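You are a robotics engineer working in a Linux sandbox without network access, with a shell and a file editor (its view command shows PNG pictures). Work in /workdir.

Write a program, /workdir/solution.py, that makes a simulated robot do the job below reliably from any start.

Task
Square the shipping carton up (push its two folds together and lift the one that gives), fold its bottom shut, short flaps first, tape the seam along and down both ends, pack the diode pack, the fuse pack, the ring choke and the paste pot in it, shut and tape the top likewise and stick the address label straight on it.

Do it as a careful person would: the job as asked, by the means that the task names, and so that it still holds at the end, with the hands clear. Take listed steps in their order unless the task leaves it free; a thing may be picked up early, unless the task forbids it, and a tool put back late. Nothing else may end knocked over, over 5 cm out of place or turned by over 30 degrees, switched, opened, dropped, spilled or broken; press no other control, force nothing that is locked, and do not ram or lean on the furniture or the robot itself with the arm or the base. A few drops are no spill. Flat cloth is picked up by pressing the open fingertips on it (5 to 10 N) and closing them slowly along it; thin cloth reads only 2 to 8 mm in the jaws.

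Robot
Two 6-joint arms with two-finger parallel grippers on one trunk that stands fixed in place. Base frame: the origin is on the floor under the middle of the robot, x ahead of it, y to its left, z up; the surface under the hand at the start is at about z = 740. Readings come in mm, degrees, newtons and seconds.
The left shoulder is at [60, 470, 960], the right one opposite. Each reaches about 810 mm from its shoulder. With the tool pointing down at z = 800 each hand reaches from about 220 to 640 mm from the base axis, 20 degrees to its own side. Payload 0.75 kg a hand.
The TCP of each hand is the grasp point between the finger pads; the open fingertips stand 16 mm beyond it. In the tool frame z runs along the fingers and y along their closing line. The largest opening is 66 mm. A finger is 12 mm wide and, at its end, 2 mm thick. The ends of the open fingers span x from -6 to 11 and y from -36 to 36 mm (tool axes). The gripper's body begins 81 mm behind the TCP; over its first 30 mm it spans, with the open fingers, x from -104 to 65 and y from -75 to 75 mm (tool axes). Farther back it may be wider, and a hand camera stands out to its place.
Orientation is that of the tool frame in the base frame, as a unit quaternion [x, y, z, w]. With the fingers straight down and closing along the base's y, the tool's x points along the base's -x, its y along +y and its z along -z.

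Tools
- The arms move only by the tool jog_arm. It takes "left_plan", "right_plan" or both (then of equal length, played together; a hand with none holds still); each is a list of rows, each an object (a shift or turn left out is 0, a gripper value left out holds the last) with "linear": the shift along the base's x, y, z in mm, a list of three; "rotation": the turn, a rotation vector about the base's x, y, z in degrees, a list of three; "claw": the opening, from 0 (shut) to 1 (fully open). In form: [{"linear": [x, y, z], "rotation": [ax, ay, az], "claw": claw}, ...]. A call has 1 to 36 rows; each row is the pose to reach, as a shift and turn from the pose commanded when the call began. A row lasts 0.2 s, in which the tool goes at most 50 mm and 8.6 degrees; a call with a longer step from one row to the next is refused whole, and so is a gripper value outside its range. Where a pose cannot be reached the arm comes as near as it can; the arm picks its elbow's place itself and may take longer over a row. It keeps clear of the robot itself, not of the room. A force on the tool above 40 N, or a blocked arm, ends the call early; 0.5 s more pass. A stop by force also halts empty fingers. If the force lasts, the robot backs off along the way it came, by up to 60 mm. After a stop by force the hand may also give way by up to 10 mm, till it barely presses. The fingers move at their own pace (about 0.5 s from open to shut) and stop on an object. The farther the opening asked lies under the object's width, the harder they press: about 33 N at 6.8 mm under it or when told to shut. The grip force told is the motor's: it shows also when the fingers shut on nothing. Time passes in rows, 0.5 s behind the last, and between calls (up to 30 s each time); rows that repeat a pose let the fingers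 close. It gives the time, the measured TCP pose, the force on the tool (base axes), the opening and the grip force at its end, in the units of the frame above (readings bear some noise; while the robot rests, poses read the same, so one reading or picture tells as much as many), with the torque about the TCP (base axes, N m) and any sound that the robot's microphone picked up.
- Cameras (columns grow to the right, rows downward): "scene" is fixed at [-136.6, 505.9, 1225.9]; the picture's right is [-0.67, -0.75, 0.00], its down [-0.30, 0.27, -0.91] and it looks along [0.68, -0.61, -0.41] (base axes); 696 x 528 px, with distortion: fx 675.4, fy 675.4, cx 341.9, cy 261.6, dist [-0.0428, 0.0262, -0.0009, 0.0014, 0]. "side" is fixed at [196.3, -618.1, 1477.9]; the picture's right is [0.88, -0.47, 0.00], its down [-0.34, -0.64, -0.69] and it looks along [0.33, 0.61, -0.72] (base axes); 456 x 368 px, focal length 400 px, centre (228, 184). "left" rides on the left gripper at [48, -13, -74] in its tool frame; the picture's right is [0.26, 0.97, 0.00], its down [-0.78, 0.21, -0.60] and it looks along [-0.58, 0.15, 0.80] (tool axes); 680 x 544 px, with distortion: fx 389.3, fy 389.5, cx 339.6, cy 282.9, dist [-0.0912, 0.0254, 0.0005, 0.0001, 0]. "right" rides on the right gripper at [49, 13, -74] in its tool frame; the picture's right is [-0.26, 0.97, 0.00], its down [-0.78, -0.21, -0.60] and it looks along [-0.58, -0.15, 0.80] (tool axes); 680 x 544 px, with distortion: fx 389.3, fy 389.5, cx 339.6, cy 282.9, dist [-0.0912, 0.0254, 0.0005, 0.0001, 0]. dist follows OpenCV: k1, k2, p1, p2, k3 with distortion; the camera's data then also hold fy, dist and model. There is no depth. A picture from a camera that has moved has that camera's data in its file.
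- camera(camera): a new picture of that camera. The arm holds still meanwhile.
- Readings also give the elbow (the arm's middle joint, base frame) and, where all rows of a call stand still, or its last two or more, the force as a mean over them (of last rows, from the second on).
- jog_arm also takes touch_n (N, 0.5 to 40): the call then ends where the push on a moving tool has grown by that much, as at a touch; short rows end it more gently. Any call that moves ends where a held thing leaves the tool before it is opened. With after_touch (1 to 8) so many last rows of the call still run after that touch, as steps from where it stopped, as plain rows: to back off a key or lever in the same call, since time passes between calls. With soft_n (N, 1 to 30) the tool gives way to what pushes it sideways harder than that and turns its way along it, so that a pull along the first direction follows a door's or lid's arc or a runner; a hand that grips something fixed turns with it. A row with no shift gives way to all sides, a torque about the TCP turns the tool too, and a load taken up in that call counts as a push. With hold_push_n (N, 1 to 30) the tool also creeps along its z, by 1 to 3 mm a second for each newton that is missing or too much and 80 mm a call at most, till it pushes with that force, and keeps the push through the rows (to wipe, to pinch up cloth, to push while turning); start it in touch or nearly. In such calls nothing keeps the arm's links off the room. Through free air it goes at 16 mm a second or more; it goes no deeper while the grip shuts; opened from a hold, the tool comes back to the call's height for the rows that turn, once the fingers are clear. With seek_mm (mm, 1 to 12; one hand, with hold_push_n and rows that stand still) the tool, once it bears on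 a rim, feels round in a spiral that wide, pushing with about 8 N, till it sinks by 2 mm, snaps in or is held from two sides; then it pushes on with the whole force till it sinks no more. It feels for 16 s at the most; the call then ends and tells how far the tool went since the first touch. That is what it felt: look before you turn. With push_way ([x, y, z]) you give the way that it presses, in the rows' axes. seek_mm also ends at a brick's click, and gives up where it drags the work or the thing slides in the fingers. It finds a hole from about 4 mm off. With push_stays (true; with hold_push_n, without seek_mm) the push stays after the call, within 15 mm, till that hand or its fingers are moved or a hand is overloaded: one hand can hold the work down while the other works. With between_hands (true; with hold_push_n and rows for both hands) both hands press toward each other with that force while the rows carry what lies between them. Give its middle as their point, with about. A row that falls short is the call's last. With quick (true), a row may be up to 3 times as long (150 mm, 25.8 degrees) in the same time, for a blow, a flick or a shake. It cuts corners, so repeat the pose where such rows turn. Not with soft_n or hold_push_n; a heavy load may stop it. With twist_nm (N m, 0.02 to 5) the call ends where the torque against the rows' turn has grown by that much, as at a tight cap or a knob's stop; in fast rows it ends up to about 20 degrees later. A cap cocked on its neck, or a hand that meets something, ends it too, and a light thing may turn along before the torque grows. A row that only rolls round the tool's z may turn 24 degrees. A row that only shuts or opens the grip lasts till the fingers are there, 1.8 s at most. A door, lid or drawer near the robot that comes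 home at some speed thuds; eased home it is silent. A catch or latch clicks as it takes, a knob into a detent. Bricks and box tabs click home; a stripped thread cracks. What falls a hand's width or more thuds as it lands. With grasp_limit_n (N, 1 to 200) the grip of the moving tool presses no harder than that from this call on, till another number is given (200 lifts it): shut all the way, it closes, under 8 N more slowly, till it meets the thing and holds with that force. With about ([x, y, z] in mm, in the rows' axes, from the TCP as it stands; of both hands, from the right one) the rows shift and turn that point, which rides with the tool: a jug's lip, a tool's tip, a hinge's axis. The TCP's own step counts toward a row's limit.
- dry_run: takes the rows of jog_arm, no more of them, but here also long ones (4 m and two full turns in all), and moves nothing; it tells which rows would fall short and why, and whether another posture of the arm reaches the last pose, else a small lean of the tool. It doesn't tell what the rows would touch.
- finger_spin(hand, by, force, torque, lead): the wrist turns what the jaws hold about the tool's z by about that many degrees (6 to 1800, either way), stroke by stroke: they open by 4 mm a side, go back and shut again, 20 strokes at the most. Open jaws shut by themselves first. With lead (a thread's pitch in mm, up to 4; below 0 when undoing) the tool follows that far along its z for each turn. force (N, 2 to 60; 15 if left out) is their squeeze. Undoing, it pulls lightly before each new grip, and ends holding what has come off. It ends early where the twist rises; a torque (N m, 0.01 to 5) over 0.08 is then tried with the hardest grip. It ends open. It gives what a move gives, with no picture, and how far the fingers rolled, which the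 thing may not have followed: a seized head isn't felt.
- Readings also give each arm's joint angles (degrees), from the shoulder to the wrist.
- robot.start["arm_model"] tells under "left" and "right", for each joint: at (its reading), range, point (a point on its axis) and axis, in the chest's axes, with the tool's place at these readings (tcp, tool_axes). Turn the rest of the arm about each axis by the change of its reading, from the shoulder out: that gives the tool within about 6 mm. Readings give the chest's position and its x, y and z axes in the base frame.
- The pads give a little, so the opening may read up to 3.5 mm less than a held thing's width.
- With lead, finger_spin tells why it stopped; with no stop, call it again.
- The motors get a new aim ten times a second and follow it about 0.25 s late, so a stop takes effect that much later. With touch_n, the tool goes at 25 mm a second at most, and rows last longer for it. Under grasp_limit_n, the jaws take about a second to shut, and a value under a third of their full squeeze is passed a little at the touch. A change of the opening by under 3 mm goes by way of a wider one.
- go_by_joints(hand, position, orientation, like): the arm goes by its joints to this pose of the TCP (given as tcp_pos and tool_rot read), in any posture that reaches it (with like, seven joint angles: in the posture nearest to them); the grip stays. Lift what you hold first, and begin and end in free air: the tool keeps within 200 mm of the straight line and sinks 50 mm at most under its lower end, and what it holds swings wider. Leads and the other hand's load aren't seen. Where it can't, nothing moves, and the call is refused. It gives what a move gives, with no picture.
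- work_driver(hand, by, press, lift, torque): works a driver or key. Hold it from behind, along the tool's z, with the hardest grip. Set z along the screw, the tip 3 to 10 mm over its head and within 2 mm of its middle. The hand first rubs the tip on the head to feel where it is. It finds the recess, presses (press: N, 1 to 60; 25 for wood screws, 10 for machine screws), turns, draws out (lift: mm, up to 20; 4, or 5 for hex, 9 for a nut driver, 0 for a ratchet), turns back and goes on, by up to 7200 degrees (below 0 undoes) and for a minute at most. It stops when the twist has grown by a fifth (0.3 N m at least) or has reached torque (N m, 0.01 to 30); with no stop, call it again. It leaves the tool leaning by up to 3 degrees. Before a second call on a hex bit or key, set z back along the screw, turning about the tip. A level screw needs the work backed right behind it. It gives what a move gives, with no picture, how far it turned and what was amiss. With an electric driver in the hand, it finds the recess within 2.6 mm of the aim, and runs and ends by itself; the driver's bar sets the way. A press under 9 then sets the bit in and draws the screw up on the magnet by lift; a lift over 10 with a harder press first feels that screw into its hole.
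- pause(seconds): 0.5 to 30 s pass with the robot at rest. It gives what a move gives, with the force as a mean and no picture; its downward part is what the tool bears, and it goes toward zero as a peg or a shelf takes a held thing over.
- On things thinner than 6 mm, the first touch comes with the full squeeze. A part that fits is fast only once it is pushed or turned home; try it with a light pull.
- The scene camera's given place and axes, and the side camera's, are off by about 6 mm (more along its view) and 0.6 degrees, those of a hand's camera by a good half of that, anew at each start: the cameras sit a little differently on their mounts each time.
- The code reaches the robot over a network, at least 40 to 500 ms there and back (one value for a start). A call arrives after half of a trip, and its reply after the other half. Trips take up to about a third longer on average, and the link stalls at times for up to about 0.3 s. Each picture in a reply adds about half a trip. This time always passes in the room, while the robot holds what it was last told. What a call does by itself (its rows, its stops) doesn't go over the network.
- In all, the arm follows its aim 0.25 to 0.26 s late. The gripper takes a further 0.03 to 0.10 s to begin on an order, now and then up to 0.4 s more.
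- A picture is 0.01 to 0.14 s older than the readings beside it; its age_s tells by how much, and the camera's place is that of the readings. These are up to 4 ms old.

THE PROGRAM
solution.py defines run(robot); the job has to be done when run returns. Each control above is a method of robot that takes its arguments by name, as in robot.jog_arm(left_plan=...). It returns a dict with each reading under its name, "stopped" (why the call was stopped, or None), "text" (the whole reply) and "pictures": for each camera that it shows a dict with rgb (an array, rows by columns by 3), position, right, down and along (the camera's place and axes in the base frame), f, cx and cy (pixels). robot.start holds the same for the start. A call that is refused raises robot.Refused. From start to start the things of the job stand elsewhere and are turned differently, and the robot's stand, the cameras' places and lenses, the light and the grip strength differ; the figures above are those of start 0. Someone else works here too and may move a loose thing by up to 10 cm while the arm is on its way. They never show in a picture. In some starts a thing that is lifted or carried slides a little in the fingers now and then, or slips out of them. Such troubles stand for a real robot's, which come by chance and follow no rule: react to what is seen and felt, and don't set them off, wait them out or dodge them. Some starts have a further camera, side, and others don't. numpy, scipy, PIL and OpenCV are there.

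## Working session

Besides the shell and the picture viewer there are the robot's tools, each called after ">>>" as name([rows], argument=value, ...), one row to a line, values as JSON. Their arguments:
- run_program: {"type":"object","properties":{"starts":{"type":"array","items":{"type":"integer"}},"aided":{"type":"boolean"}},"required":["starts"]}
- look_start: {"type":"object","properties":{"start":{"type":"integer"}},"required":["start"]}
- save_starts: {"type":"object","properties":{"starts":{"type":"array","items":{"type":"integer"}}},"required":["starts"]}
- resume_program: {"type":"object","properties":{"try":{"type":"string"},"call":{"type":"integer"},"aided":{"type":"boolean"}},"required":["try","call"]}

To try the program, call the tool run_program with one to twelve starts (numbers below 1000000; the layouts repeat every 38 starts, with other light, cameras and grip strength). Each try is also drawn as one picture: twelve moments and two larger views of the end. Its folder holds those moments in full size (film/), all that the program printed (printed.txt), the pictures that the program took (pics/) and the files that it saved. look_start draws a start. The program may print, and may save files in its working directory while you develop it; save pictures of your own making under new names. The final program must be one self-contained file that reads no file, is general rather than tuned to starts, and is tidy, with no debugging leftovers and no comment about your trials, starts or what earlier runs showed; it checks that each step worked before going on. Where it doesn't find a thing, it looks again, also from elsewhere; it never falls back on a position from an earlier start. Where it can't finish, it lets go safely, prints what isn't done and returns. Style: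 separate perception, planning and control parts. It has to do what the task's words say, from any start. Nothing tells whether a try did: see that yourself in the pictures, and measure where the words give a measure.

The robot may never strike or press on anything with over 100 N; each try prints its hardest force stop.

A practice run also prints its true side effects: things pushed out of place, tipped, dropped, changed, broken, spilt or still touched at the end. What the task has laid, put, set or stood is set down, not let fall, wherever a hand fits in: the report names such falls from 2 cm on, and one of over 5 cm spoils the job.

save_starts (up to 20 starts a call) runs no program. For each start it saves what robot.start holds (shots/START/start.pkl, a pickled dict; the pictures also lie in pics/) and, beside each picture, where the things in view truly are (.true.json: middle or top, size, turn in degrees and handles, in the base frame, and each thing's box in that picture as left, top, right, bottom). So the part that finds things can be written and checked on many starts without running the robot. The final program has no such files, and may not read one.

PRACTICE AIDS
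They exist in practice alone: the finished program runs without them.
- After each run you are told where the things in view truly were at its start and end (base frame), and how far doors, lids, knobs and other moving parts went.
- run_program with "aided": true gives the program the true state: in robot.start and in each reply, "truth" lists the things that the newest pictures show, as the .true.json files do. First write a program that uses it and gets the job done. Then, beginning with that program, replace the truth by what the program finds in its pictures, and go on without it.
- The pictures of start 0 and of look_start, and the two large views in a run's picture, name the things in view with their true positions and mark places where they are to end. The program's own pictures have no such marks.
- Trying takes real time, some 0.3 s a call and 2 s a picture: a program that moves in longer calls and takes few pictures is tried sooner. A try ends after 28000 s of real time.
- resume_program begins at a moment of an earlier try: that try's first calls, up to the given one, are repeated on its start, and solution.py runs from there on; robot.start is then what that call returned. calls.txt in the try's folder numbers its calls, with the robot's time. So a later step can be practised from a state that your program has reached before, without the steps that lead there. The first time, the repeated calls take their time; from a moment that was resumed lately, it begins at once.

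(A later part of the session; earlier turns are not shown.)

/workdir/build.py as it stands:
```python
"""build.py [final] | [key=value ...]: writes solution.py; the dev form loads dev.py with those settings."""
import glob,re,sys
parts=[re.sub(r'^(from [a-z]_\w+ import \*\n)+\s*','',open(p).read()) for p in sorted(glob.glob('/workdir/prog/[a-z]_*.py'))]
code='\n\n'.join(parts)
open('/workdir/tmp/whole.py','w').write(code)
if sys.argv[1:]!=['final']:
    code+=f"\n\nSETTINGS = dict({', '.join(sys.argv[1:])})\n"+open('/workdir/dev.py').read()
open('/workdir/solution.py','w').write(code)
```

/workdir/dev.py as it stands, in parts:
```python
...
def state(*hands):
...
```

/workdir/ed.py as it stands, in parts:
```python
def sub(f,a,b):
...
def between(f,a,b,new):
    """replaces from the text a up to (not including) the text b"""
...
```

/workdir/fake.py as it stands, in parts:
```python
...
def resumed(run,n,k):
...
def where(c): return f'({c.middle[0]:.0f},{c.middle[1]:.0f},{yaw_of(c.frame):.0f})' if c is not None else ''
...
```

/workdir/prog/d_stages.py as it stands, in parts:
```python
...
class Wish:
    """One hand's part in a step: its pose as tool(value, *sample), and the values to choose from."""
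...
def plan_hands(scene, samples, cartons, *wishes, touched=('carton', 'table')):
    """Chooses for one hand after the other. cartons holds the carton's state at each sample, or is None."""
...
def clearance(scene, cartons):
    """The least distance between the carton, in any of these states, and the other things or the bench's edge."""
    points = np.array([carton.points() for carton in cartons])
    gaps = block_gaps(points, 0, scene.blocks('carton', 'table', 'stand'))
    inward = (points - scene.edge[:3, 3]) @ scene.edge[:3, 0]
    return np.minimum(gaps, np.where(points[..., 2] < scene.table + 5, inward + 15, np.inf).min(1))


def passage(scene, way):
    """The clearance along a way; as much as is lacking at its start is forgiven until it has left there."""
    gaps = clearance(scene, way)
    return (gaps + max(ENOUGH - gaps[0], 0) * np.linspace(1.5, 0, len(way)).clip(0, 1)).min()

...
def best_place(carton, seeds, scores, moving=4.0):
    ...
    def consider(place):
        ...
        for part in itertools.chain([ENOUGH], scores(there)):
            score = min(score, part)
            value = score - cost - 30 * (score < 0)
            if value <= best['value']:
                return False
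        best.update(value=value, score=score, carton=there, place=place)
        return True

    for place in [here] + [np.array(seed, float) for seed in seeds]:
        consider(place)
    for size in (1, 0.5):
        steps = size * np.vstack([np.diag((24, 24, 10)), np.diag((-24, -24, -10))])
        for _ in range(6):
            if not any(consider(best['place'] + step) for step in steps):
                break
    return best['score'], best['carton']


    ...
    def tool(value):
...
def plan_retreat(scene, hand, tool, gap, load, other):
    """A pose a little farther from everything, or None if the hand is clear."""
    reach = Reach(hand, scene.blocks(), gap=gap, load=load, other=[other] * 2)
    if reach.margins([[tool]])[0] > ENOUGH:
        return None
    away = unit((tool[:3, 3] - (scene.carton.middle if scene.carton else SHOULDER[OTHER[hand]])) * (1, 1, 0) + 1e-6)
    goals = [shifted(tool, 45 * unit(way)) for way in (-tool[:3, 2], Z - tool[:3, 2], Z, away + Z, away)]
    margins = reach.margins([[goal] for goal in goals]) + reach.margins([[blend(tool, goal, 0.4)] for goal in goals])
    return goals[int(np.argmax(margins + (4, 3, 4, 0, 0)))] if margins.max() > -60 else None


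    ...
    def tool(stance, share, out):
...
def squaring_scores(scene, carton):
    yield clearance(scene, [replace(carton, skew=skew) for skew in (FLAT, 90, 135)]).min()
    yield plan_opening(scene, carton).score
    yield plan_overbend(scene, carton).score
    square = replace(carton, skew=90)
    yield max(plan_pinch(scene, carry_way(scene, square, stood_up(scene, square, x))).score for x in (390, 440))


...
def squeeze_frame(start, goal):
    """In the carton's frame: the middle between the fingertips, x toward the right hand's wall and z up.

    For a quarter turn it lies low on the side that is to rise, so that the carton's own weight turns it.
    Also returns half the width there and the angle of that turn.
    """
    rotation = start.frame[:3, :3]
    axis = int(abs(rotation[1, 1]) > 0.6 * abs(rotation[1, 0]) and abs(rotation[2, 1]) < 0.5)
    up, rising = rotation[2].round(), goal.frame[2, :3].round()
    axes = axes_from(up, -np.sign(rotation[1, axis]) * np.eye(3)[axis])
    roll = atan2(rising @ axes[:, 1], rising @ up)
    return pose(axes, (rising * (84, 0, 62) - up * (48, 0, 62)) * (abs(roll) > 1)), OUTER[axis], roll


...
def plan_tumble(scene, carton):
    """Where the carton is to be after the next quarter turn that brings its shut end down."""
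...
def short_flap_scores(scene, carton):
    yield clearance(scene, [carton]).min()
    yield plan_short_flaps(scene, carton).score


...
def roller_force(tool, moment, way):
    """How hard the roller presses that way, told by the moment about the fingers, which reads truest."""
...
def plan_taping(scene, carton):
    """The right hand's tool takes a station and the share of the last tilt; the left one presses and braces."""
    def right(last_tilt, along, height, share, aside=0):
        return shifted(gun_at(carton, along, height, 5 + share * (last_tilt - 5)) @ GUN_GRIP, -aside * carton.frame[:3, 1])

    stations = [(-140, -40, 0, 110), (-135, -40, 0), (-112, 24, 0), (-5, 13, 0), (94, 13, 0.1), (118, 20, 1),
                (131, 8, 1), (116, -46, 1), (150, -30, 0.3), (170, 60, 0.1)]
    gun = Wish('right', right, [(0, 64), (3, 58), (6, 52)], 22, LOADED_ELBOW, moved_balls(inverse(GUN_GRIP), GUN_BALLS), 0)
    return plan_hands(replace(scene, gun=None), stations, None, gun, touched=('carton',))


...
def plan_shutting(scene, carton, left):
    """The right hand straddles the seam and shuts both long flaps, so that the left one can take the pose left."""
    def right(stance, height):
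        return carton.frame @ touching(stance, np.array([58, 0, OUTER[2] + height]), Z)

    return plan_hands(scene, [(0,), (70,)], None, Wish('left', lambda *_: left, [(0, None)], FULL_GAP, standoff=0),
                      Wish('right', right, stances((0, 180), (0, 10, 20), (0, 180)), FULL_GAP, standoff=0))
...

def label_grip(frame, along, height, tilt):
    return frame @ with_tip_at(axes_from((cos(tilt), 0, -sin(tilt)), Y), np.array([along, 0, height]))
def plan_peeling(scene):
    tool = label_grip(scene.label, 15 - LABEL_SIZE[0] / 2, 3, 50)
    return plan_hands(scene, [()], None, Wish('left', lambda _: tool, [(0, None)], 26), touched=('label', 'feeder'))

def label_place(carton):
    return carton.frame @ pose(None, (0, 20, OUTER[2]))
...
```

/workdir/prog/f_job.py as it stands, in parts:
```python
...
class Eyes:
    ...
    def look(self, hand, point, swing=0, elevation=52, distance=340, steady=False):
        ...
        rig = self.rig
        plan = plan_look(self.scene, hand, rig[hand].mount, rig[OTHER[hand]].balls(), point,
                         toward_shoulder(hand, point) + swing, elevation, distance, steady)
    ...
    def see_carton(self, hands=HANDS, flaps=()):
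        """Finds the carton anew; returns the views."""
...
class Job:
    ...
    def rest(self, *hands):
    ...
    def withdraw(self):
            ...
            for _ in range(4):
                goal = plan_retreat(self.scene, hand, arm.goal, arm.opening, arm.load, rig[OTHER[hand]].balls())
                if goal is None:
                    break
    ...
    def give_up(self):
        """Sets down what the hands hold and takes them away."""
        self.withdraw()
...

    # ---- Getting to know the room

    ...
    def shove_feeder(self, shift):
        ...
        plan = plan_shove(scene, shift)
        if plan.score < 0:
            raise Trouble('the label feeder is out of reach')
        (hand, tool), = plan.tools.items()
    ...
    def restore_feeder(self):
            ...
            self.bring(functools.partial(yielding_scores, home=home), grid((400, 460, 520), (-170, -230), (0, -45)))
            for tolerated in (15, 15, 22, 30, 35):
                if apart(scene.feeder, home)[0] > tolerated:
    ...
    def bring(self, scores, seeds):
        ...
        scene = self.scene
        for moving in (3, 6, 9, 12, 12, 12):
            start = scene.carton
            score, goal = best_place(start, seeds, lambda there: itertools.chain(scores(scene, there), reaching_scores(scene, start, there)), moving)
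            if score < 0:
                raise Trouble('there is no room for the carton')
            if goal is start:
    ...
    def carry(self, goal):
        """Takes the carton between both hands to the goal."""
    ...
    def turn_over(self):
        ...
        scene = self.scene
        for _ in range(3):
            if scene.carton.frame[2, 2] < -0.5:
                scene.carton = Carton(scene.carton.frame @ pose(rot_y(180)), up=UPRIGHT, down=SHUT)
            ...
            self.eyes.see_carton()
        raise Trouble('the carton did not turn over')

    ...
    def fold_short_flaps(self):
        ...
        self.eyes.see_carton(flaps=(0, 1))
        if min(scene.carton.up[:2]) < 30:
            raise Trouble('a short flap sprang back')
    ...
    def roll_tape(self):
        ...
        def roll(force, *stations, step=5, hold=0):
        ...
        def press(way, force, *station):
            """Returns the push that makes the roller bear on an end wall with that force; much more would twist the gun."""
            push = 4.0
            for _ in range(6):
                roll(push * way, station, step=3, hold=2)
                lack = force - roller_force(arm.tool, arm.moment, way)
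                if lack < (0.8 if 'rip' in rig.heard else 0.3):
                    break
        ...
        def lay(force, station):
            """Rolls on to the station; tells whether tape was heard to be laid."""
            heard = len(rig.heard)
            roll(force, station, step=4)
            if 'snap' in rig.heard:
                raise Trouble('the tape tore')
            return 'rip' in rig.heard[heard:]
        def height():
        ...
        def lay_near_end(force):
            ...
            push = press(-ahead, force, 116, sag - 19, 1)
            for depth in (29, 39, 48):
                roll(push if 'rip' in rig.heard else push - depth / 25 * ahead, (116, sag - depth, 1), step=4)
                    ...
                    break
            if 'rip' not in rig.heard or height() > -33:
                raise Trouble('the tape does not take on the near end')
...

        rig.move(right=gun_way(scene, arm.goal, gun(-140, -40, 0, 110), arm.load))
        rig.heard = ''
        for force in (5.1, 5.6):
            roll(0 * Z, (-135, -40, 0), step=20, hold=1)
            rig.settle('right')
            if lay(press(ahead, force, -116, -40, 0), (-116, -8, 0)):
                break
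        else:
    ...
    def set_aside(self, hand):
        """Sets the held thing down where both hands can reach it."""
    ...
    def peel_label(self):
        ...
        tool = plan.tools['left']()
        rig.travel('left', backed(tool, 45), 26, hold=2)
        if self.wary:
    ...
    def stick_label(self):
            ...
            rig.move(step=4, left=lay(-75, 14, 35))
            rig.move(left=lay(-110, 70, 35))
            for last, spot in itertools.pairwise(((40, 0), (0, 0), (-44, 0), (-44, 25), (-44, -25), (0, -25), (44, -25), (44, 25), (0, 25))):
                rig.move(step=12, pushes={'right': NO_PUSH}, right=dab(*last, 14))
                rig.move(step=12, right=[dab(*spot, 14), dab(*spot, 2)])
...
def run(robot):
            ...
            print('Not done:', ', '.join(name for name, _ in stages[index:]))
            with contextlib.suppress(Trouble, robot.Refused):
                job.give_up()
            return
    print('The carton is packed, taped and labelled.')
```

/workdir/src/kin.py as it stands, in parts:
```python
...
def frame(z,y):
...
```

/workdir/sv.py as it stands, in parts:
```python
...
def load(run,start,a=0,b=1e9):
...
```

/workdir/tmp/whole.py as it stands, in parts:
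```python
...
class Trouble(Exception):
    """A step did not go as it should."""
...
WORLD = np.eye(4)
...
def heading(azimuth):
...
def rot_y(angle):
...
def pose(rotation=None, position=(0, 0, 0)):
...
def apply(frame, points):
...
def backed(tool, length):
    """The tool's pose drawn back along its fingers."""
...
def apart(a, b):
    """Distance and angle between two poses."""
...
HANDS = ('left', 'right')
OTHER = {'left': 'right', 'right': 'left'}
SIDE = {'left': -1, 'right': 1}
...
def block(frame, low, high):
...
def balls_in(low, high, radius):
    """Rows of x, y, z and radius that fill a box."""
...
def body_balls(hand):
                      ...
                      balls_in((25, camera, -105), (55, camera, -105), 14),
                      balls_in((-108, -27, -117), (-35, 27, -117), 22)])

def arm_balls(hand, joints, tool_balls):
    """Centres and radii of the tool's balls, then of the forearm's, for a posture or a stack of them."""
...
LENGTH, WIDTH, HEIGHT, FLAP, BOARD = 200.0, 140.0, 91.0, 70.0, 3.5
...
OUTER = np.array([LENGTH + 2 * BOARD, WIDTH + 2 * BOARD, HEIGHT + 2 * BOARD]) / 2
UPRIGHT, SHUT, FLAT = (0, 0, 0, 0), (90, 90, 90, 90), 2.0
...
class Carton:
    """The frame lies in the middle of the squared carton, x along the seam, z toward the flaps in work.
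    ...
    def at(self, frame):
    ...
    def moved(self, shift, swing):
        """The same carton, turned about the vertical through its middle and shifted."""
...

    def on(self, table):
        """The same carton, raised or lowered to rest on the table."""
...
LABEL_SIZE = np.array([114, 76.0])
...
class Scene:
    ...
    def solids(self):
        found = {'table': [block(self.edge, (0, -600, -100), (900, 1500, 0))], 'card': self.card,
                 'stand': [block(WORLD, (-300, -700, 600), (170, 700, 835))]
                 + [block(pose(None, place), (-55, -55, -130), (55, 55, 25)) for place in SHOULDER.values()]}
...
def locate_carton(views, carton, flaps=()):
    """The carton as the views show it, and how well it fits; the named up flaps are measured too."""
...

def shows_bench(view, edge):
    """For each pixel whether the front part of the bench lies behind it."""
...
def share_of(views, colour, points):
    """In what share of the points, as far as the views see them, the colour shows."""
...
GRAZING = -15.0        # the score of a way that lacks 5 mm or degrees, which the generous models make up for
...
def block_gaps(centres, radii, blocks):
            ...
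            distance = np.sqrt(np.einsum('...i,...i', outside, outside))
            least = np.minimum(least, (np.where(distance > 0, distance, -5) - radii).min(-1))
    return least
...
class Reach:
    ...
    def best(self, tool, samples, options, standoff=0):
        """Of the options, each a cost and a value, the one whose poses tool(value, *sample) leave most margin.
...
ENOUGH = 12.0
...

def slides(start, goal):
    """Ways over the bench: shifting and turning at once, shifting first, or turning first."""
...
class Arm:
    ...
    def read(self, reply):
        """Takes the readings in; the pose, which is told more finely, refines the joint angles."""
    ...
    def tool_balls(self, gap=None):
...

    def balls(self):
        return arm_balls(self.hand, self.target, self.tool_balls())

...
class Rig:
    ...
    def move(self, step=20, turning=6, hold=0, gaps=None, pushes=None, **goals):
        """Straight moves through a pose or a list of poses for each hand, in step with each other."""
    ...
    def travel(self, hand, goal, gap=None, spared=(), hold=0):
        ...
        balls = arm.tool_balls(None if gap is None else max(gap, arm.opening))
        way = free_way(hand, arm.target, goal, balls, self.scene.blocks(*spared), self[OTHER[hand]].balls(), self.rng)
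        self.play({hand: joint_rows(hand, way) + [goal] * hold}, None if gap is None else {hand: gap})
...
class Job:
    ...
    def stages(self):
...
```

```bash
cd /workdir; cat > tmp/e1.py <<'E'
from ed import *
# quarter turn
sub('d_s',"(rising * (84, 0, 62) - up * (48, 0, 62))","(rising * (70, 0, 62) - up * (48, 0, 25))")
sub('d_s',"For a quarter turn it lies low on the side that is to rise, so that the carton's own weight turns it.",
 "For a quarter turn it lies on the side that is to rise, so that the carton's own weight turns it that far.")
sub('b_','''    def on(self, table):''','''    def reversed(self):
        """For a carton with one end shut: the same outline, with the other end shut."""
        return self.at(self.frame @ pose(rot_y(180), (BOARD - FLAP) * Z))

    def on(self, table):''')
sub('c_','''def shows_bench(view, edge):''','''def taped_way(views, carton):
    """The outline does not tell which end is the taped one, but the tape on the side that faces up does."""
    def shown(state):
        up = state.frame[2, :3].round()
        if up[2] < 0:
            return 0.4
        points = np.linspace((-90, 0, 0), (90, 0, 0), 40) if up[2] else np.linspace((0, 0, -5), (0, 0, -25), 20) + OUTER[0] * up
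        return np.nan_to_num(share_of(views, tape_colour, apply(state.frame, points + OUTER[2] * Z)))
    return max(carton, carton.reversed(), key=shown)


def shows_bench(view, edge):''')
between('f_','''        for _ in range(3):
            if scene.carton.frame[2, 2] < -0.5:''','''        raise Trouble('the carton did not turn over')''','''        for _ in range(5):
            views = self.eyes.see_carton()
            scene.carton = taped_way(views, scene.carton)
            if scene.carton.frame[2, 2] < -0.5:
                scene.carton = Carton(scene.carton.frame @ pose(rot_y(180)), up=UPRIGHT, down=SHUT)
                self.taped = False
                return
            self.carry(plan_tumble(scene, scene.carton))
''')
# search for a place
sub('d_p',"np.where(distance > 0, distance, -5)","np.where(distance > 0, distance, beyond.max(-1) - 5)")
sub('d_s','''    return np.minimum(gaps, np.where(points[..., 2] < scene.table + 5, inward + 15, np.inf).min(1))
''','''    return np.minimum(gaps, np.where(points[..., 2] < scene.table + 5, inward + 15, np.inf).min(1))


def room_score(scene, *cartons):
    gap = clearance(scene, cartons).min()
    return gap if gap > 0 else gap + GRAZING
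''')
between('d_s','''    for place in [here] + [np.array(seed, float) for seed in seeds]:''','''    return best['score'], best['carton']''','''    consider(here)
    for offset in ((0, 0, 0), (0, 30, 0), (25, 0, 10), (25, 30, 0), (-12, 15, -10)):
        for seed in seeds:
            consider(np.add(seed, offset, dtype=float))
        for size in (1, 0.5):
            steps = size * np.vstack([np.diag((24, 24, 10)), np.diag((-24, -24, -10))])
            for _ in range(6):
                if not any(consider(best['place'] + step) for step in steps):
                    break
        if best['score'] >= 0 or not seeds:
            break
''')
s=open('prog/d_stages.py').read()
s=s.replace("yield clearance(scene, [carton]).min()\n","yield room_score(scene, carton)\n")
s=s.replace("yield clearance(scene, [replace(carton, skew=skew) for skew in (FLAT, 90, 135)]).min()","yield room_score(scene, *(replace(carton, skew=skew) for skew in (FLAT, 90, 135)))")
open('prog/d_stages.py','w').write(s)
sub('f_',"for moving in (3, 6, 9, 12, 12, 12):","for moving in (3, 6, 9, 12, 48, 60):")
sub('f_','''            if score < 0:
                raise Trouble('there is no room for the carton')''','''            if score <= GRAZING:
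                raise Trouble('there is no room for the carton')''')
sub('f_','''        if plan.score < 0:
            raise Trouble('no hand can lead''','''        if plan.score <= GRAZING:
            raise Trouble('no hand can lead''')
sub('f_','''        if plan.score < 0:
            raise Trouble('the hands cannot carry''','''        if plan.score <= GRAZING:
            raise Trouble('the hands cannot carry''')
# models
sub('b_','''                      balls_in((-108, -27, -117), (-35, 27, -117), 22)])''','''                      balls_in((-108, -27, -117), (-35, 27, -117), 22),
                      [(-99, y, z, 8) for y in (-19, 19) for z in (-103, -131)]])''')
sub('b_',"block(WORLD, (-300, -700, 600), (170, 700, 835))","block(WORLD, (-300, -700, 600), (175, 700, 848))")
# label
between('d_s','''    tool = label_grip(scene.label, 15''','''def label_place''','''    def tool(tilt):
        return label_grip(scene.label, 15 - LABEL_SIZE[0] / 2, 3, tilt)

    return plan_hands(scene, [()], None, Wish('left', tool, [(0, 50), (3, 54), (6, 58), (4, 46)], PEELING_GAP), touched=('label', 'feeder'))


''')
sub('d_s','''def label_grip(''','''PEELING_GAP = 42.0    # the lower finger passes well under the label's edge


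def label_grip(''')
sub('f_',"backed(tool, 45), 26, hold=2","backed(tool, 45), PEELING_GAP, hold=2")
sub('f_','''            rig.move(left=lay(-110, 70, 35))
''','''            rig.move(left=lay(-110, 70, 35))
            self.rest('left')
''')
# short flaps
sub('f_',"if min(scene.carton.up[:2]) < 30:","if min(scene.carton.up[:2]) < 10:")
# shutting
sub('d_s',"plan_hands(scene, [(0,), (70,)], None, Wish('left', lambda *_: left","plan_hands(scene, [(0,), (25,), (48,), (70,)], None, Wish('left', lambda *_: left")
# tape
sub('f_','''            if lay(press(ahead, force, -116, -40, 0), (-116, -8, 0)):
                break''','''            heard = len(rig.heard)
            rolled = lay(press(ahead, force, -116, -45, 0), (-116, -8, 0))
            if rolled or 'rip' in rig.heard[heard:] and roller_force(arm.tool, arm.moment, ahead) > 3:
                break''')
sub('f_',"gun(-140, -40, 0, 110)","gun(-140, -45, 0, 110)")
sub('f_',"roll(0 * Z, (-135, -40, 0), step=20, hold=1)","roll(0 * Z, (-135, -45, 0), step=20, hold=1)")
sub('d_s',"stations = [(-140, -40, 0, 110), (-135, -40, 0),","stations = [(-140, -45, 0, 110), (-135, -45, 0),")
sub('f_','''            for depth in (29, 39, 48):''','''            heard = len(rig.heard)
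            for depth in (29, 39, 48):''')
sub('f_',"if 'rip' not in rig.heard or height() > -33:","if 'rip' not in rig.heard[heard * (height() > -33):]:")
sub('f_',"if lack < (0.8 if 'rip' in rig.heard else 0.3):","if lack < (0.8 if 'rip' in rig.heard else 0.3) or arm.gap > gap + 2:")
sub('f_',"            push = 4.0\n","            push, gap = 4.0, arm.gap\n")
# feeder
sub('f_',"for tolerated in (15, 15, 22, 30, 35):","for tolerated in (15, 28, 32, 36, 38):")
# arms keep apart
sub('e_','''    def balls(self):
        return arm_balls(self.hand, self.target, self.tool_balls())''','''    def balls(self, berth=0):
        centres, radii = arm_balls(self.hand, self.target, self.tool_balls())
        return centres, radii + berth''')
sub('e_',"self[OTHER[hand]].balls(), self.rng)","self[OTHER[hand]].balls(12), self.rng)")
sub('f_',"arm.load, rig[OTHER[hand]].balls())\n                if goal is None","arm.load, rig[OTHER[hand]].balls(20))\n                if goal is None")
sub('f_',"rig[hand].mount, rig[OTHER[hand]].balls(), point","rig[hand].mount, rig[OTHER[hand]].balls(12), point")
sub('d_s',"Z, away + Z, away)]","Z, away + Z, away, Z - SIDE[hand] * Y)]")
sub('d_s',"margins + (4, 3, 4, 0, 0)","margins + (4, 3, 4, 0, 0, 0)")
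between('f_','''        """Sets down what the hands hold and takes them away."""''','''    # ---- Getting to know''','''        """Sets down what the hands hold, puts the feeder back and takes the hands away, as far as each can be done."""
        def empty_hands():
            for hand in HANDS:
                if self.rig[hand].held:
                    self.set_aside(hand)

        for step in (self.withdraw, empty_hands, self.restore_feeder, self.withdraw, functools.partial(self.rest, *HANDS)):
            with contextlib.suppress(Trouble, self.rig.robot.Refused):
                step()

''')
sub('f_','''            with contextlib.suppress(Trouble, robot.Refused):
                job.give_up()
            return''','''            return job.give_up()''')
E
./py tmp/e1.py; sed -n '/def turn_over/,/# ---- Folding/p' prog/f_job.py; cat ed.py; sed -n 11,56p fake.py
```

```text
    def turn_over(self):
        """Two quarter turns, end over end."""
        scene = self.scene
        for _ in range(5):
            views = self.eyes.see_carton()
            scene.carton = taped_way(views, scene.carton)
            if scene.carton.frame[2, 2] < -0.5:
                scene.carton = Carton(scene.carton.frame @ pose(rot_y(180)), up=UPRIGHT, down=SHUT)
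                self.taped = False
                return
            self.carry(plan_tumble(scene, scene.carton))
        raise Trouble('the carton did not turn over')

    # ---- Folding
def sub(f,a,b):
    import glob
    f=glob.glob(f'/workdir/prog/{f}*.py')[0];s=open(f).read(); assert s.count(a)==1,(f,s.count(a),a); open(f,'w').write(s.replace(a,b))
def between(f,a,b,new):
    """replaces from the text a up to (not including) the text b"""
    import glob
    f=glob.glob(f'/workdir/prog/{f}*.py')[0];s=open(f).read(); assert s.count(a)==1,(f,s.count(a),a); i=s.index(a); j=s.index(b,i+1) if b else len(s); open(f,'w').write(s[:i]+new+s[j:])
def play(self,rows,gaps=None,pushes=None):
    n=max(map(len,rows.values()));COUNT['calls']+=(n+35)//36;COUNT['rows']+=n
    for h,w in rows.items():
        a=self[h];w=np.array(w);m=joint_margin(w).min()
        if m<-3: print('   margin',h,round(m),w[joint_margin(w).argmin()].round(),[f.name for f in traceback.extract_stack()[-5:-2]])
        tools=[a.aim(q,0,np.zeros(6)) for q in np.vstack([a.target,w])]
        d=np.max([apart(p,q) for p,q in zip(tools,tools[1:])],axis=0)
        if d[0]>48 or d[1]>8.3: print('   step',h,d,[f.name for f in traceback.extract_stack()[-5:-2]])
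        a.target=w[-1];a.readings=w[-1]-a.offsets
        if gaps and h in gaps: a.opening=gaps[h];a.gap=gaps[h] or (22 if a.held and a.held[0]=='gun' else 40)
    self.heard+='rip'
def picture(self,c): COUNT['pics']+=1
def feel_down(self,*hands): self.move(**{h:shifted(self[h].goal,-6*Z) for h in hands})
Rig.play=play;Rig.picture=picture;Rig.wait=lambda s,t:None;Rig.feel_down=feel_down
def truth(n):
    T=LAY[n];F={}
    def fr(k,z,dy=0): return flat_pose(*T[k]['centre'][:2],z,T[k]['yaw']+dy)
    F['flat carton']=fr('c',740)@pose(None,(70,0,0))
    F['label']=fr('address label',815,90) if 'address label' in T else fr('label feeder',815,90)@pose(None,(-26,0,0)) if 'label feeder' in T else flat_pose(344,214,815,0)
    have=[k for k in GOODS if k in T]
    off={'diode pack':(-42,38),'fuse pack':(55,38),'ring choke':(-45,-38),'paste pot':(50,-38)}
    F['tray']=fr('goods tray',740) if 'goods tray' in T else fr(have[0],740)@pose(None,(*(-np.array(off[have[0]])),0)) if have else flat_pose(560,200,740,-83)
    for k in GOODS: F[k]=fr(k,745) if k in T else F['tray']@pose(None,(*off[k],5))
    if 'red tape gun' in T: F['gun']=fr('red tape gun',769)@pose(None,(142.6,-47.5,0))
    else: F['gun']=flat_pose(480,min(flat_carton(F['flat carton']).points()[:,1].min()-95,-440),769,8)@pose(None,(142.6,-47.5,0))
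    F['card']=[block(flat_pose(*(np.array(T['carton leaflet']['centre'][:2])-(96,0) if 'carton leaflet' in T else (680,-110)),740,0)@pose(rot_y(30)),(0,-225,-20),(40,225,305))]
    F['edge']=flat_pose({5:330,9:230,15:230,24:230,27:230,36:230,37:230,4:230}.get(n,280),-200,740,0)
    return F
def make(n):
    F=truth(n);job=Job(Fake(n))
    def cal(): job.scene.card=F['card']
    job.calibrate=cal
    def find(self,name,near,hands,reach=130,swing=180,rise=0,distance=340,wanted=2,views=()):
        views=[];first=job.scene.carton is None
        for (side,far),hand in zip(VIEWPOINTS,itertools.cycle(hands)):
            views+=self.look(hand,apply(near,LOOKS[name].centre),side,66,distance*far)
            if len(views)>=wanted: return (F[name] if first else near),views
        raise Trouble('cannot look at '+name)
    Eyes.find=find
    G['locate']=lambda views,name,near,*a:(F[name] if job.scene.carton is None else near,1)
    G['locate_carton']=lambda views,c,*a:(c,1 if views else -1)
    G['wedge_depth']=lambda *a:0
    G['roller_force']=lambda *a:6.4;G['find_edge']=lambda *a:F['edge'];G['giving_way']=lambda v,m:m;G['share_of']=lambda *a:1
    for k in dir(Eyes):
        if k.startswith('confirm'): setattr(Eyes,k,lambda *a,**k:COUNT.update(pics=COUNT['pics']+1))
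    return job
```

```bash
cd /workdir; cat > tmp/e2.py <<'E'
from ed import *
sub('f_',"if 'rip' not in rig.heard[heard * (height() > -33):]:","if 'rip' not in (rig.heard if height() < -33 else rig.heard[heard:]):")
between('d_s','''def room_score(''','''def slides(''','''def gap_score(gap):
    """Things that overlap lack more than can be forgiven."""
    return gap if gap > 0 else gap + GRAZING


def room_score(scene, *cartons):
    return gap_score(clearance(scene, cartons).min())


def passage(scene, way):
    """The clearance along a way; as much as is lacking at its start is forgiven until it has left there."""
    gaps = clearance(scene, way)
    return gap_score((gaps + max(ENOUGH - gaps[0], 0) * np.linspace(1.5, 0, len(way)).clip(0, 1)).min())


''')
E
./py tmp/e2.py; sed -i "s/G\['giving_way'\]=lambda v,m:m;/G['giving_way']=lambda v,m:m;G['taped_way']=lambda v,c:c;/" fake.py; python build.py final; cat > tmp/u6.py <<'E'
from fake import *
run,n,k=map(int,sys.argv[1:4]); job=resumed(run,n,k); LOG=[]
_sh=Job.shove_feeder
Job.shove_feeder=lambda self,sh:(LOG.append(f'shove{sh[:2].round()}'),_sh(self,sh))
for kk in ('drag','draw','carry'):
    def w(self,goal,f=getattr(Job,kk),k=kk):
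        LOG.append(k+where(goal));return f(self,goal)
    setattr(Job,kk,w)
for i,(name,stage) in list(enumerate(job.stages()))[k:]:
    t=time.process_time()
    try: stage()
    except Exception as e:
        print(n,'FAIL',i,name,LOG,traceback.format_exc(limit=-3) if not isinstance(e,Trouble) else (e,[f.name for f in traceback.extract_tb(e.__traceback__)[1:]]));break
    LOG.append(f'[{i}:{time.process_time()-t:.0f}s]')
else: print(n,'ok',' '.join(LOG))
E
(./py tmp/u6.py 71 11 2; ./py tmp/u6.py 71 27 2) > tmp/o1.txt 2>&1 & (./py tmp/u6.py 71 5 2; ./py tmp/u6.py 71 13 2) > tmp/o2.txt 2>&1; wait; cat tmp/o1.txt tmp/o2.txt | cut -c1-700
```

```text
11 ok shove[18. 45.] [2:1s] drag(462,-138,-80) [3:15s] [4:6s] draw(430,-69,-80) [5:15s] [6:1s] draw(408,-122,-0) [7:6s] [8:5s] carry(408,-122,-0) carry(408,-122,180) [9:13s] draw(412,-232,0) [10:6s] [11:3s] [12:3s] [13:2s] draw(406,-168,-45) [14:12s] draw(408,-134,0) [15:5s] [16:3s] carry(406,-70,0) [17:6s] shove[-17. -46.] [18:1s]
27 ok shove[-19.  81.] [2:1s] drag(436,-162,-105) [3:15s] [4:4s] draw(394,-94,-105) [5:17s] [6:1s] draw(382,-120,-0) [7:3s] [8:2s] carry(382,-120,-0) carry(382,-120,180) [9:4s] draw(460,-172,0) [10:4s] [11:2s] [12:2s] [13:1s] draw(456,-132,-60) [14:8s] draw(408,-134,0) [15:5s] [16:3s] carry(404,-130,-25) [17:5s] shove[ 19. -81.] [18:1s]
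5 ok shove[-52. 128.] [2:1s] drag(498,-198,-85) [3:20s] [4:3s] draw(430,-128,-85) [5:9s] [6:1s] draw(458,-156,-10) [7:7s] [8:4s] carry(458,-156,-10) carry(458,-156,170) [9:14s] draw(460,-232,-10) [10:6s] [11:3s] [12:3s] [13:3s] draw(456,-132,-60) [14:12s] draw(420,-120,0) [15:3s] [16:5s] carry(432,-58,0) [17:9s] carry(448,-74,0) shove[ 24. -65.] shove[ 24. -65.] [18:8s]
13 ok shove[-44. 135.] [2:1s] drag(450,-150,-105) [3:17s] [4:2s] draw(404,-60,-70) [5:15s] [6:1s] draw(408,-122,-0) [7:4s] [8:2s] carry(408,-122,-0) carry(408,-122,180) [9:4s] draw(412,-232,0) [10:4s] [11:2s] [12:1s] [13:2s] draw(406,-168,-45) [14:13s] draw(408,-134,-0) [15:4s] [16:3s] carry(406,-70,0) [17:5s] carry(400,-86,0) shove[ 22. -67.] shove[ 22. -67.] [18:4s]
```

```bash
cd /workdir; cat > tmp/u7.py <<'E'
from sv import *
import glob,sys
rng=np.random.default_rng(1)
for run,n in [(71,k) for k in (39,41,5,6,11,13,16,22,24,27,29,68)]+[(70,k) for k in (1,3,8,10,12,15,23,30)]:
    V=[v for v in load(run,n) if 'see_carton' in v.tag]
    groups=[]
    for v in V:
        if groups and v.hand=='right' and groups[-1][-1].hand=='left' and v.n-groups[-1][-1].n<=3: groups[-1].append(v)
        else: groups.append([v])
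    for g in groups:
        c=g[0].scene.carton
        c1,q=locate_carton(g,c,(2,3) if c.standing else ())
        a=rng.uniform(0,360); c2=c1.moved(100*heading(a),rng.uniform(-20,20))
        c3,q3=locate_carton(g,c2,(2,3) if c.standing else ())
        print(run,n,g[0].n,g[0].stage,len(g),f'{q:.2f} {q3:.2f}',*np.round(apart(c1.frame,c3.frame),1),flush=True)
E
nohup nice -n 19 ./py tmp/u7.py > tmp/u7.txt 2>&1 &
python build.py; sleep 20; cat tmp/u7.txt
```

```text
71 39 70 3 2 0.86 0.86 0.2 0.0
71 39 96 3 2 0.83 0.83 0.4 0.1
71 39 122 3 2 0.79 0.79 0.6 0.1
71 39 138 4 2 0.75 0.75 0.3 0.1
71 39 151 5 2 0.71 0.71 0.8 0.4
71 39 171 6 2 0.68 0.68 0.2 0.5
71 39 187 7 2 0.70 0.69 0.2 0.5
71 39 222 7 2 0.69 0.69 0.3 0.1
71 39 234 8 1 0.78 0.79 1.2 0.4
71 39 288 8 2 0.72 0.71 0.9 0.8
71 39 308 9 2 0.51 0.51 0.3 0.2
71 39 328 9 2 0.59 0.59 0.3 0.1
```

>>> run_program(starts=[5,11,24,0,2,4,7,9,10,14,17,18], aided=true)

```text
start 5: the program ran to its end; ended at 955 s after 394 calls; force stops 0; side effects: none; picture: runs/072_start5/film.png
truly, at the start (base frame, mm): shipping carton middle [502.0, -166.0, 742.0], turned -112.0 degrees; diode pack middle [646.0, 193.0, 759.0], turned -86.0 degrees; shipping carton inside top [465.0, -151.0, 813.0], turned -112.0 degrees; fuse pack middle [653.0, 96.0, 760.0], turned -86.0 degrees; ring choke middle [570.0, 191.0, 756.0], turned -86.0 degrees; paste pot middle [577.0, 96.0, 760.0], turned -86.0 degrees; address label middle [392.0, 87.0, 815.0], turned -84.0 degrees; shipping carton front bottom flap middle [426.0, -135.0, 742.0], turned to 0.0 degrees (shut 90.0, open 0.0); shipping carton left bottom flap middle [441.0, -109.0, 748.0], turned to 0.0 degrees (shut 90.0, open 0.0); shipping carton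 back bottom flap middle [374.0, -265.0, 751.0], turned to 0.0 degrees (shut 90.0, open 0.0); label feeder middle [418.0, 90.0, 777.0], turned -84.0 degrees; shipping carton right bottom flap middle [366.0, -294.0, 744.0], turned to -0.0 degrees (shut 90.0, open 0.0); shipping carton left wall middle [513.0, -138.0, 748.0], turned to 2.0 degrees (shut 90.0, open 0.0); shipping carton back wall middle [449.0, -296.0, 751.0], turned to 178.0 degrees (shut 90.0, open 0.0); shipping carton right wall middle [437.0, -324.0, 744.0], turned to 2.0 degrees (shut 90.0, open 0.0)
truly, at the end (base frame, mm): shipping carton middle [452.0, -218.0, 856.0], turned -5.0 degrees; diode pack middle [646.0, 193.0, 759.0], turned -86.0 degrees; shipping carton inside top [458.0, -146.0, 896.0], turned -5.0 degrees; fuse pack middle [653.0, 96.0, 760.0], turned -86.0 degrees; ring choke middle [570.0, 191.0, 756.0], turned -86.0 degrees; paste pot middle [577.0, 96.0, 760.0], turned -86.0 degrees; address label middle [380.0, 88.0, 815.0], turned -80.0 degrees; shipping carton front bottom flap middle [452.0, -218.0, 938.0], turned to 0.2 degrees (shut 90.0, open 0.0); shipping carton left bottom flap middle [389.0, -141.0, 920.0], turned to 51.4 degrees (shut 90.0, open 0.0); shipping carton left wall middle [361.0, -137.0, 856.0], turned to 86.6 degrees (shut 90.0, open 0.0); shipping carton front top flap middle [452.0, -217.0, 775.0], turned to 0.7 degrees (shut 90.0, open 0.0); shipping carton right bottom flap middle [533.0, -152.0, 916.0], turned to 61.0 degrees (shut 90.0, open 0.0); shipping carton left top flap middle [361.0, -137.0, 779.0], turned to 0.0 degrees (shut 90.0, open 0.0); shipping carton back bottom flap middle [473.0, -75.0, 938.0], turned to -1.4 degrees (shut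 90.0, open 0.0); shipping carton right wall middle [564.0, -156.0, 856.0], turned to 86.6 degrees (shut 90.0, open 0.0); shipping carton back wall middle [473.0, -76.0, 856.0], turned to 93.4 degrees (shut 90.0, open 0.0)
truly, parts that move: shipping carton front bottom flap turns from 90 (shut) to 0 (open) degrees: 0 at the start, -2.9 to 0.5 on the way, 0.2 at the end; shipping carton left bottom flap turns from 90 (shut) to 0 (open) degrees: 0 at the start, 0 to 111 on the way, 51.4 at the end; shipping carton back bottom flap turns from 90 (shut) to 0 (open) degrees: 0 at the start, -12.9 to 0.5 on the way, -1.4 at the end; shipping carton right bottom flap turns from 90 (shut) to 0 (open) degrees: -0 at the start, -0 to 126.4 on the way, 61 at the end; shipping carton left wall turns from 90 (shut) to 0 (open) degrees: 2 at the start, 2 to 92 on the way, 86.6 at the end; shipping carton back wall turns from 90 (shut) to 0 (open) degrees: 178 at the start, 45 to 178 on the way, 93.4 at the end; shipping carton right wall turns from 90 (shut) to 0 (open) degrees: 2 at the start, 2 to 135 on the way, 86.6 at the end; shipping carton right top flap turns from 90 (shut) to 0 (open) degrees: -0 at the start, -0.1 to -0 on the way, -0 at the end

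start 11: the program ran to its end; ended at 1975 s after 817 calls; force stops 0; side effects: none; picture: runs/072_start11/film.png
truly, at the start (base frame, mm): shipping carton middle [450.0, -51.0, 742.0], turned -82.0 degrees; diode pack middle [609.0, 203.0, 759.0], turned 98.0 degrees; shipping carton inside top [411.0, -57.0, 813.0], turned -82.0 degrees; fuse pack middle [596.0, 299.0, 760.0], turned 98.0 degrees; ring choke middle [685.0, 210.0, 756.0], turned 98.0 degrees; paste pot middle [672.0, 304.0, 760.0], turned 98.0 degrees; address label middle [430.0, 141.0, 815.0], turned -96.0 degrees; shipping carton left bottom flap middle [369.0, -32.0, 748.0], turned to 0.0 degrees (shut 90.0, open 0.0); shipping carton front bottom flap middle [369.0, -62.0, 742.0], turned to 0.0 degrees (shut 90.0, open 0.0); shipping carton left wall middle [446.0, -21.0, 748.0], turned to 2.0 degrees (shut 90.0, open 0.0); shipping carton back bottom flap middle [388.0, -201.0, 751.0], turned to 0.0 degrees (shut 90.0, open 0.0); shipping carton back wall middle [469.0, -190.0, 751.0], turned to 178.0 degrees (shut 90.0, open 0.0); shipping carton right bottom flap middle [396.0, -230.0, 744.0], turned to -0.0 degrees (shut 90.0, open 0.0); shipping carton left top flap middle [523.0, -11.0, 748.0], turned to 0.0 degrees (shut 90.0, open 0.0); shipping carton front top flap middle [531.0, -40.0, 742.0], turned to 0.0 degrees (shut 90.0, open 0.0); shipping carton right wall middle [473.0, -220.0, 744.0], turned to 2.0 degrees (shut 90.0, open 0.0)
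truly, at the end (base frame, mm): shipping carton middle [404.0, -145.0, 787.0], turned -180.0 degrees; diode pack middle [432.0, -46.0, 761.0], turned 91.0 degrees; shipping carton inside top [404.0, -73.0, 748.0], turned -180.0 degrees; fuse pack middle [366.0, -39.0, 762.0], turned 89.0 degrees; ring choke middle [422.0, -118.0, 757.0], turned -73.0 degrees; paste pot middle [365.0, -115.0, 762.0], turned -53.0 degrees; address label middle [404.0, -55.0, 835.0], turned -88.0 degrees; red tape gun middle [507.0, -442.0, 769.0], turned 13.0 degrees; shipping carton front top flap middle [404.0, -109.0, 833.0], turned to 90.2 degrees (shut 90.0, open 0.0); shipping carton right top flap middle [335.0, -72.0, 829.0], turned to 89.9 degrees (shut 90.0, open 0.0); label feeder middle [472.0, 140.0, 777.0], turned -96.0 degrees; shipping carton right wall middle [299.0, -73.0, 787.0], turned to 87.4 degrees (shut 90.0, open 0.0); shipping carton left top flap middle [467.0, -74.0, 829.0], turned to 89.9 degrees (shut 90.0, open 0.0); shipping carton front bottom flap middle [404.0, -109.0, 742.0], turned to 90.0 degrees (shut 90.0, open 0.0); shipping carton back top flap middle [398.0, -37.0, 833.0], turned to 90.2 degrees (shut 90.0, open 0.0); shipping carton right bottom flap middle [335.0, -72.0, 745.0], turned to 89.7 degrees (shut 90.0, open 0.0)
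truly, parts that move: shipping carton left bottom flap turns from 90 (shut) to 0 (open) degrees: 0 at the start, 0 to 125.7 on the way, 89.7 at the end; shipping carton front bottom flap turns from 90 (shut) to 0 (open) degrees: 0 at the start, -0.6 to 90.4 on the way, 90 at the end; shipping carton left wall turns from 90 (shut) to 0 (open) degrees: 2 at the start, 2 to 135 on the way, 87.4 at the end; shipping carton back bottom flap turns from 90 (shut) to 0 (open) degrees: 0 at the start, -0.5 to 90.6 on the way, 90 at the end; shipping carton back wall turns from 90 (shut) to 0 (open) degrees: 178 at the start, 45 to 178 on the way, 92.6 at the end; shipping carton right bottom flap turns from 90 (shut) to 0 (open) degrees: -0 at the start, -0.5 to 125.7 on the way, 89.7 at the end; shipping carton left top flap turns from 90 (shut) to 0 (open) degrees: 0 at the start, 0 to 131.3 on the way, 89.9 at the end; shipping carton front top flap turns from 90 (shut) to 0 (open) degrees: 0 at the start, -1.2 to 90.4 on the way, 90.2 at the end

start 24: the program ran to its end; ended at 1937 s after 729 calls; force stops 0; side effects: none; picture: runs/072_start24/film.png
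truly, at the start (base frame, mm): shipping carton middle [459.0, -164.0, 742.0], turned -104.0 degrees; diode pack middle [628.0, 91.0, 759.0], turned 175.0 degrees; shipping carton inside top [421.0, -154.0, 813.0], turned -104.0 degrees; fuse pack middle [531.0, 100.0, 760.0], turned 175.0 degrees; ring choke middle [637.0, 167.0, 756.0], turned 175.0 degrees; paste pot middle [543.0, 175.0, 760.0], turned 175.0 degrees; address label middle [359.0, 48.0, 815.0], turned -67.0 degrees; shipping carton left bottom flap middle [391.0, -116.0, 748.0], turned to 0.0 degrees (shut 90.0, open 0.0); shipping carton front bottom flap middle [380.0, -144.0, 742.0], turned to 0.0 degrees (shut 90.0, open 0.0); shipping carton left wall middle [466.0, -134.0, 748.0], turned to 2.0 degrees (shut 90.0, open 0.0); shipping carton back bottom flap middle [347.0, -280.0, 751.0], turned to 0.0 degrees (shut 90.0, open 0.0); shipping carton back wall middle [426.0, -299.0, 751.0], turned to 178.0 degrees (shut 90.0, open 0.0); shipping carton left top flap middle [542.0, -153.0, 748.0], turned to 0.0 degrees (shut 90.0, open 0.0); shipping carton front top flap middle [538.0, -183.0, 742.0], turned to 0.0 degrees (shut 90.0, open 0.0); shipping carton right bottom flap middle [343.0, -310.0, 744.0], turned to -0.0 degrees (shut 90.0, open 0.0); label feeder middle [383.0, 59.0, 777.0], turned -67.0 degrees
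truly, at the end (base frame, mm): shipping carton middle [377.0, -203.0, 787.0], turned 162.0 degrees; diode pack middle [437.0, -116.0, 761.0], turned -109.0 degrees; shipping carton inside top [399.0, -135.0, 748.0], turned 162.0 degrees; fuse pack middle [381.0, -94.0, 761.0], turned -106.0 degrees; ring choke middle [400.0, -183.0, 757.0], turned 66.0 degrees; address label middle [402.0, -114.0, 835.0], turned -108.0 degrees; shipping carton front top flap middle [388.0, -169.0, 833.0], turned to 90.1 degrees (shut 90.0, open 0.0); red tape gun middle [427.0, -487.0, 769.0], turned 16.0 degrees; shipping carton left top flap middle [459.0, -156.0, 829.0], turned to 89.8 degrees (shut 90.0, open 0.0); shipping carton right top flap middle [334.0, -111.0, 829.0], turned to 89.8 degrees (shut 90.0, open 0.0); shipping carton back top flap middle [404.0, -98.0, 833.0], turned to 90.2 degrees (shut 90.0, open 0.0); shipping carton front bottom flap middle [388.0, -169.0, 742.0], turned to 90.0 degrees (shut 90.0, open 0.0); shipping carton left wall middle [493.0, -165.0, 787.0], turned to 87.4 degrees (shut 90.0, open 0.0); shipping carton right wall middle [299.0, -102.0, 787.0], turned to 87.4 degrees (shut 90.0, open 0.0); shipping carton left bottom flap middle [459.0, -156.0, 745.0], turned to 89.7 degrees (shut 90.0, open 0.0); label feeder middle [382.0, 63.0, 777.0], turned -67.0 degrees
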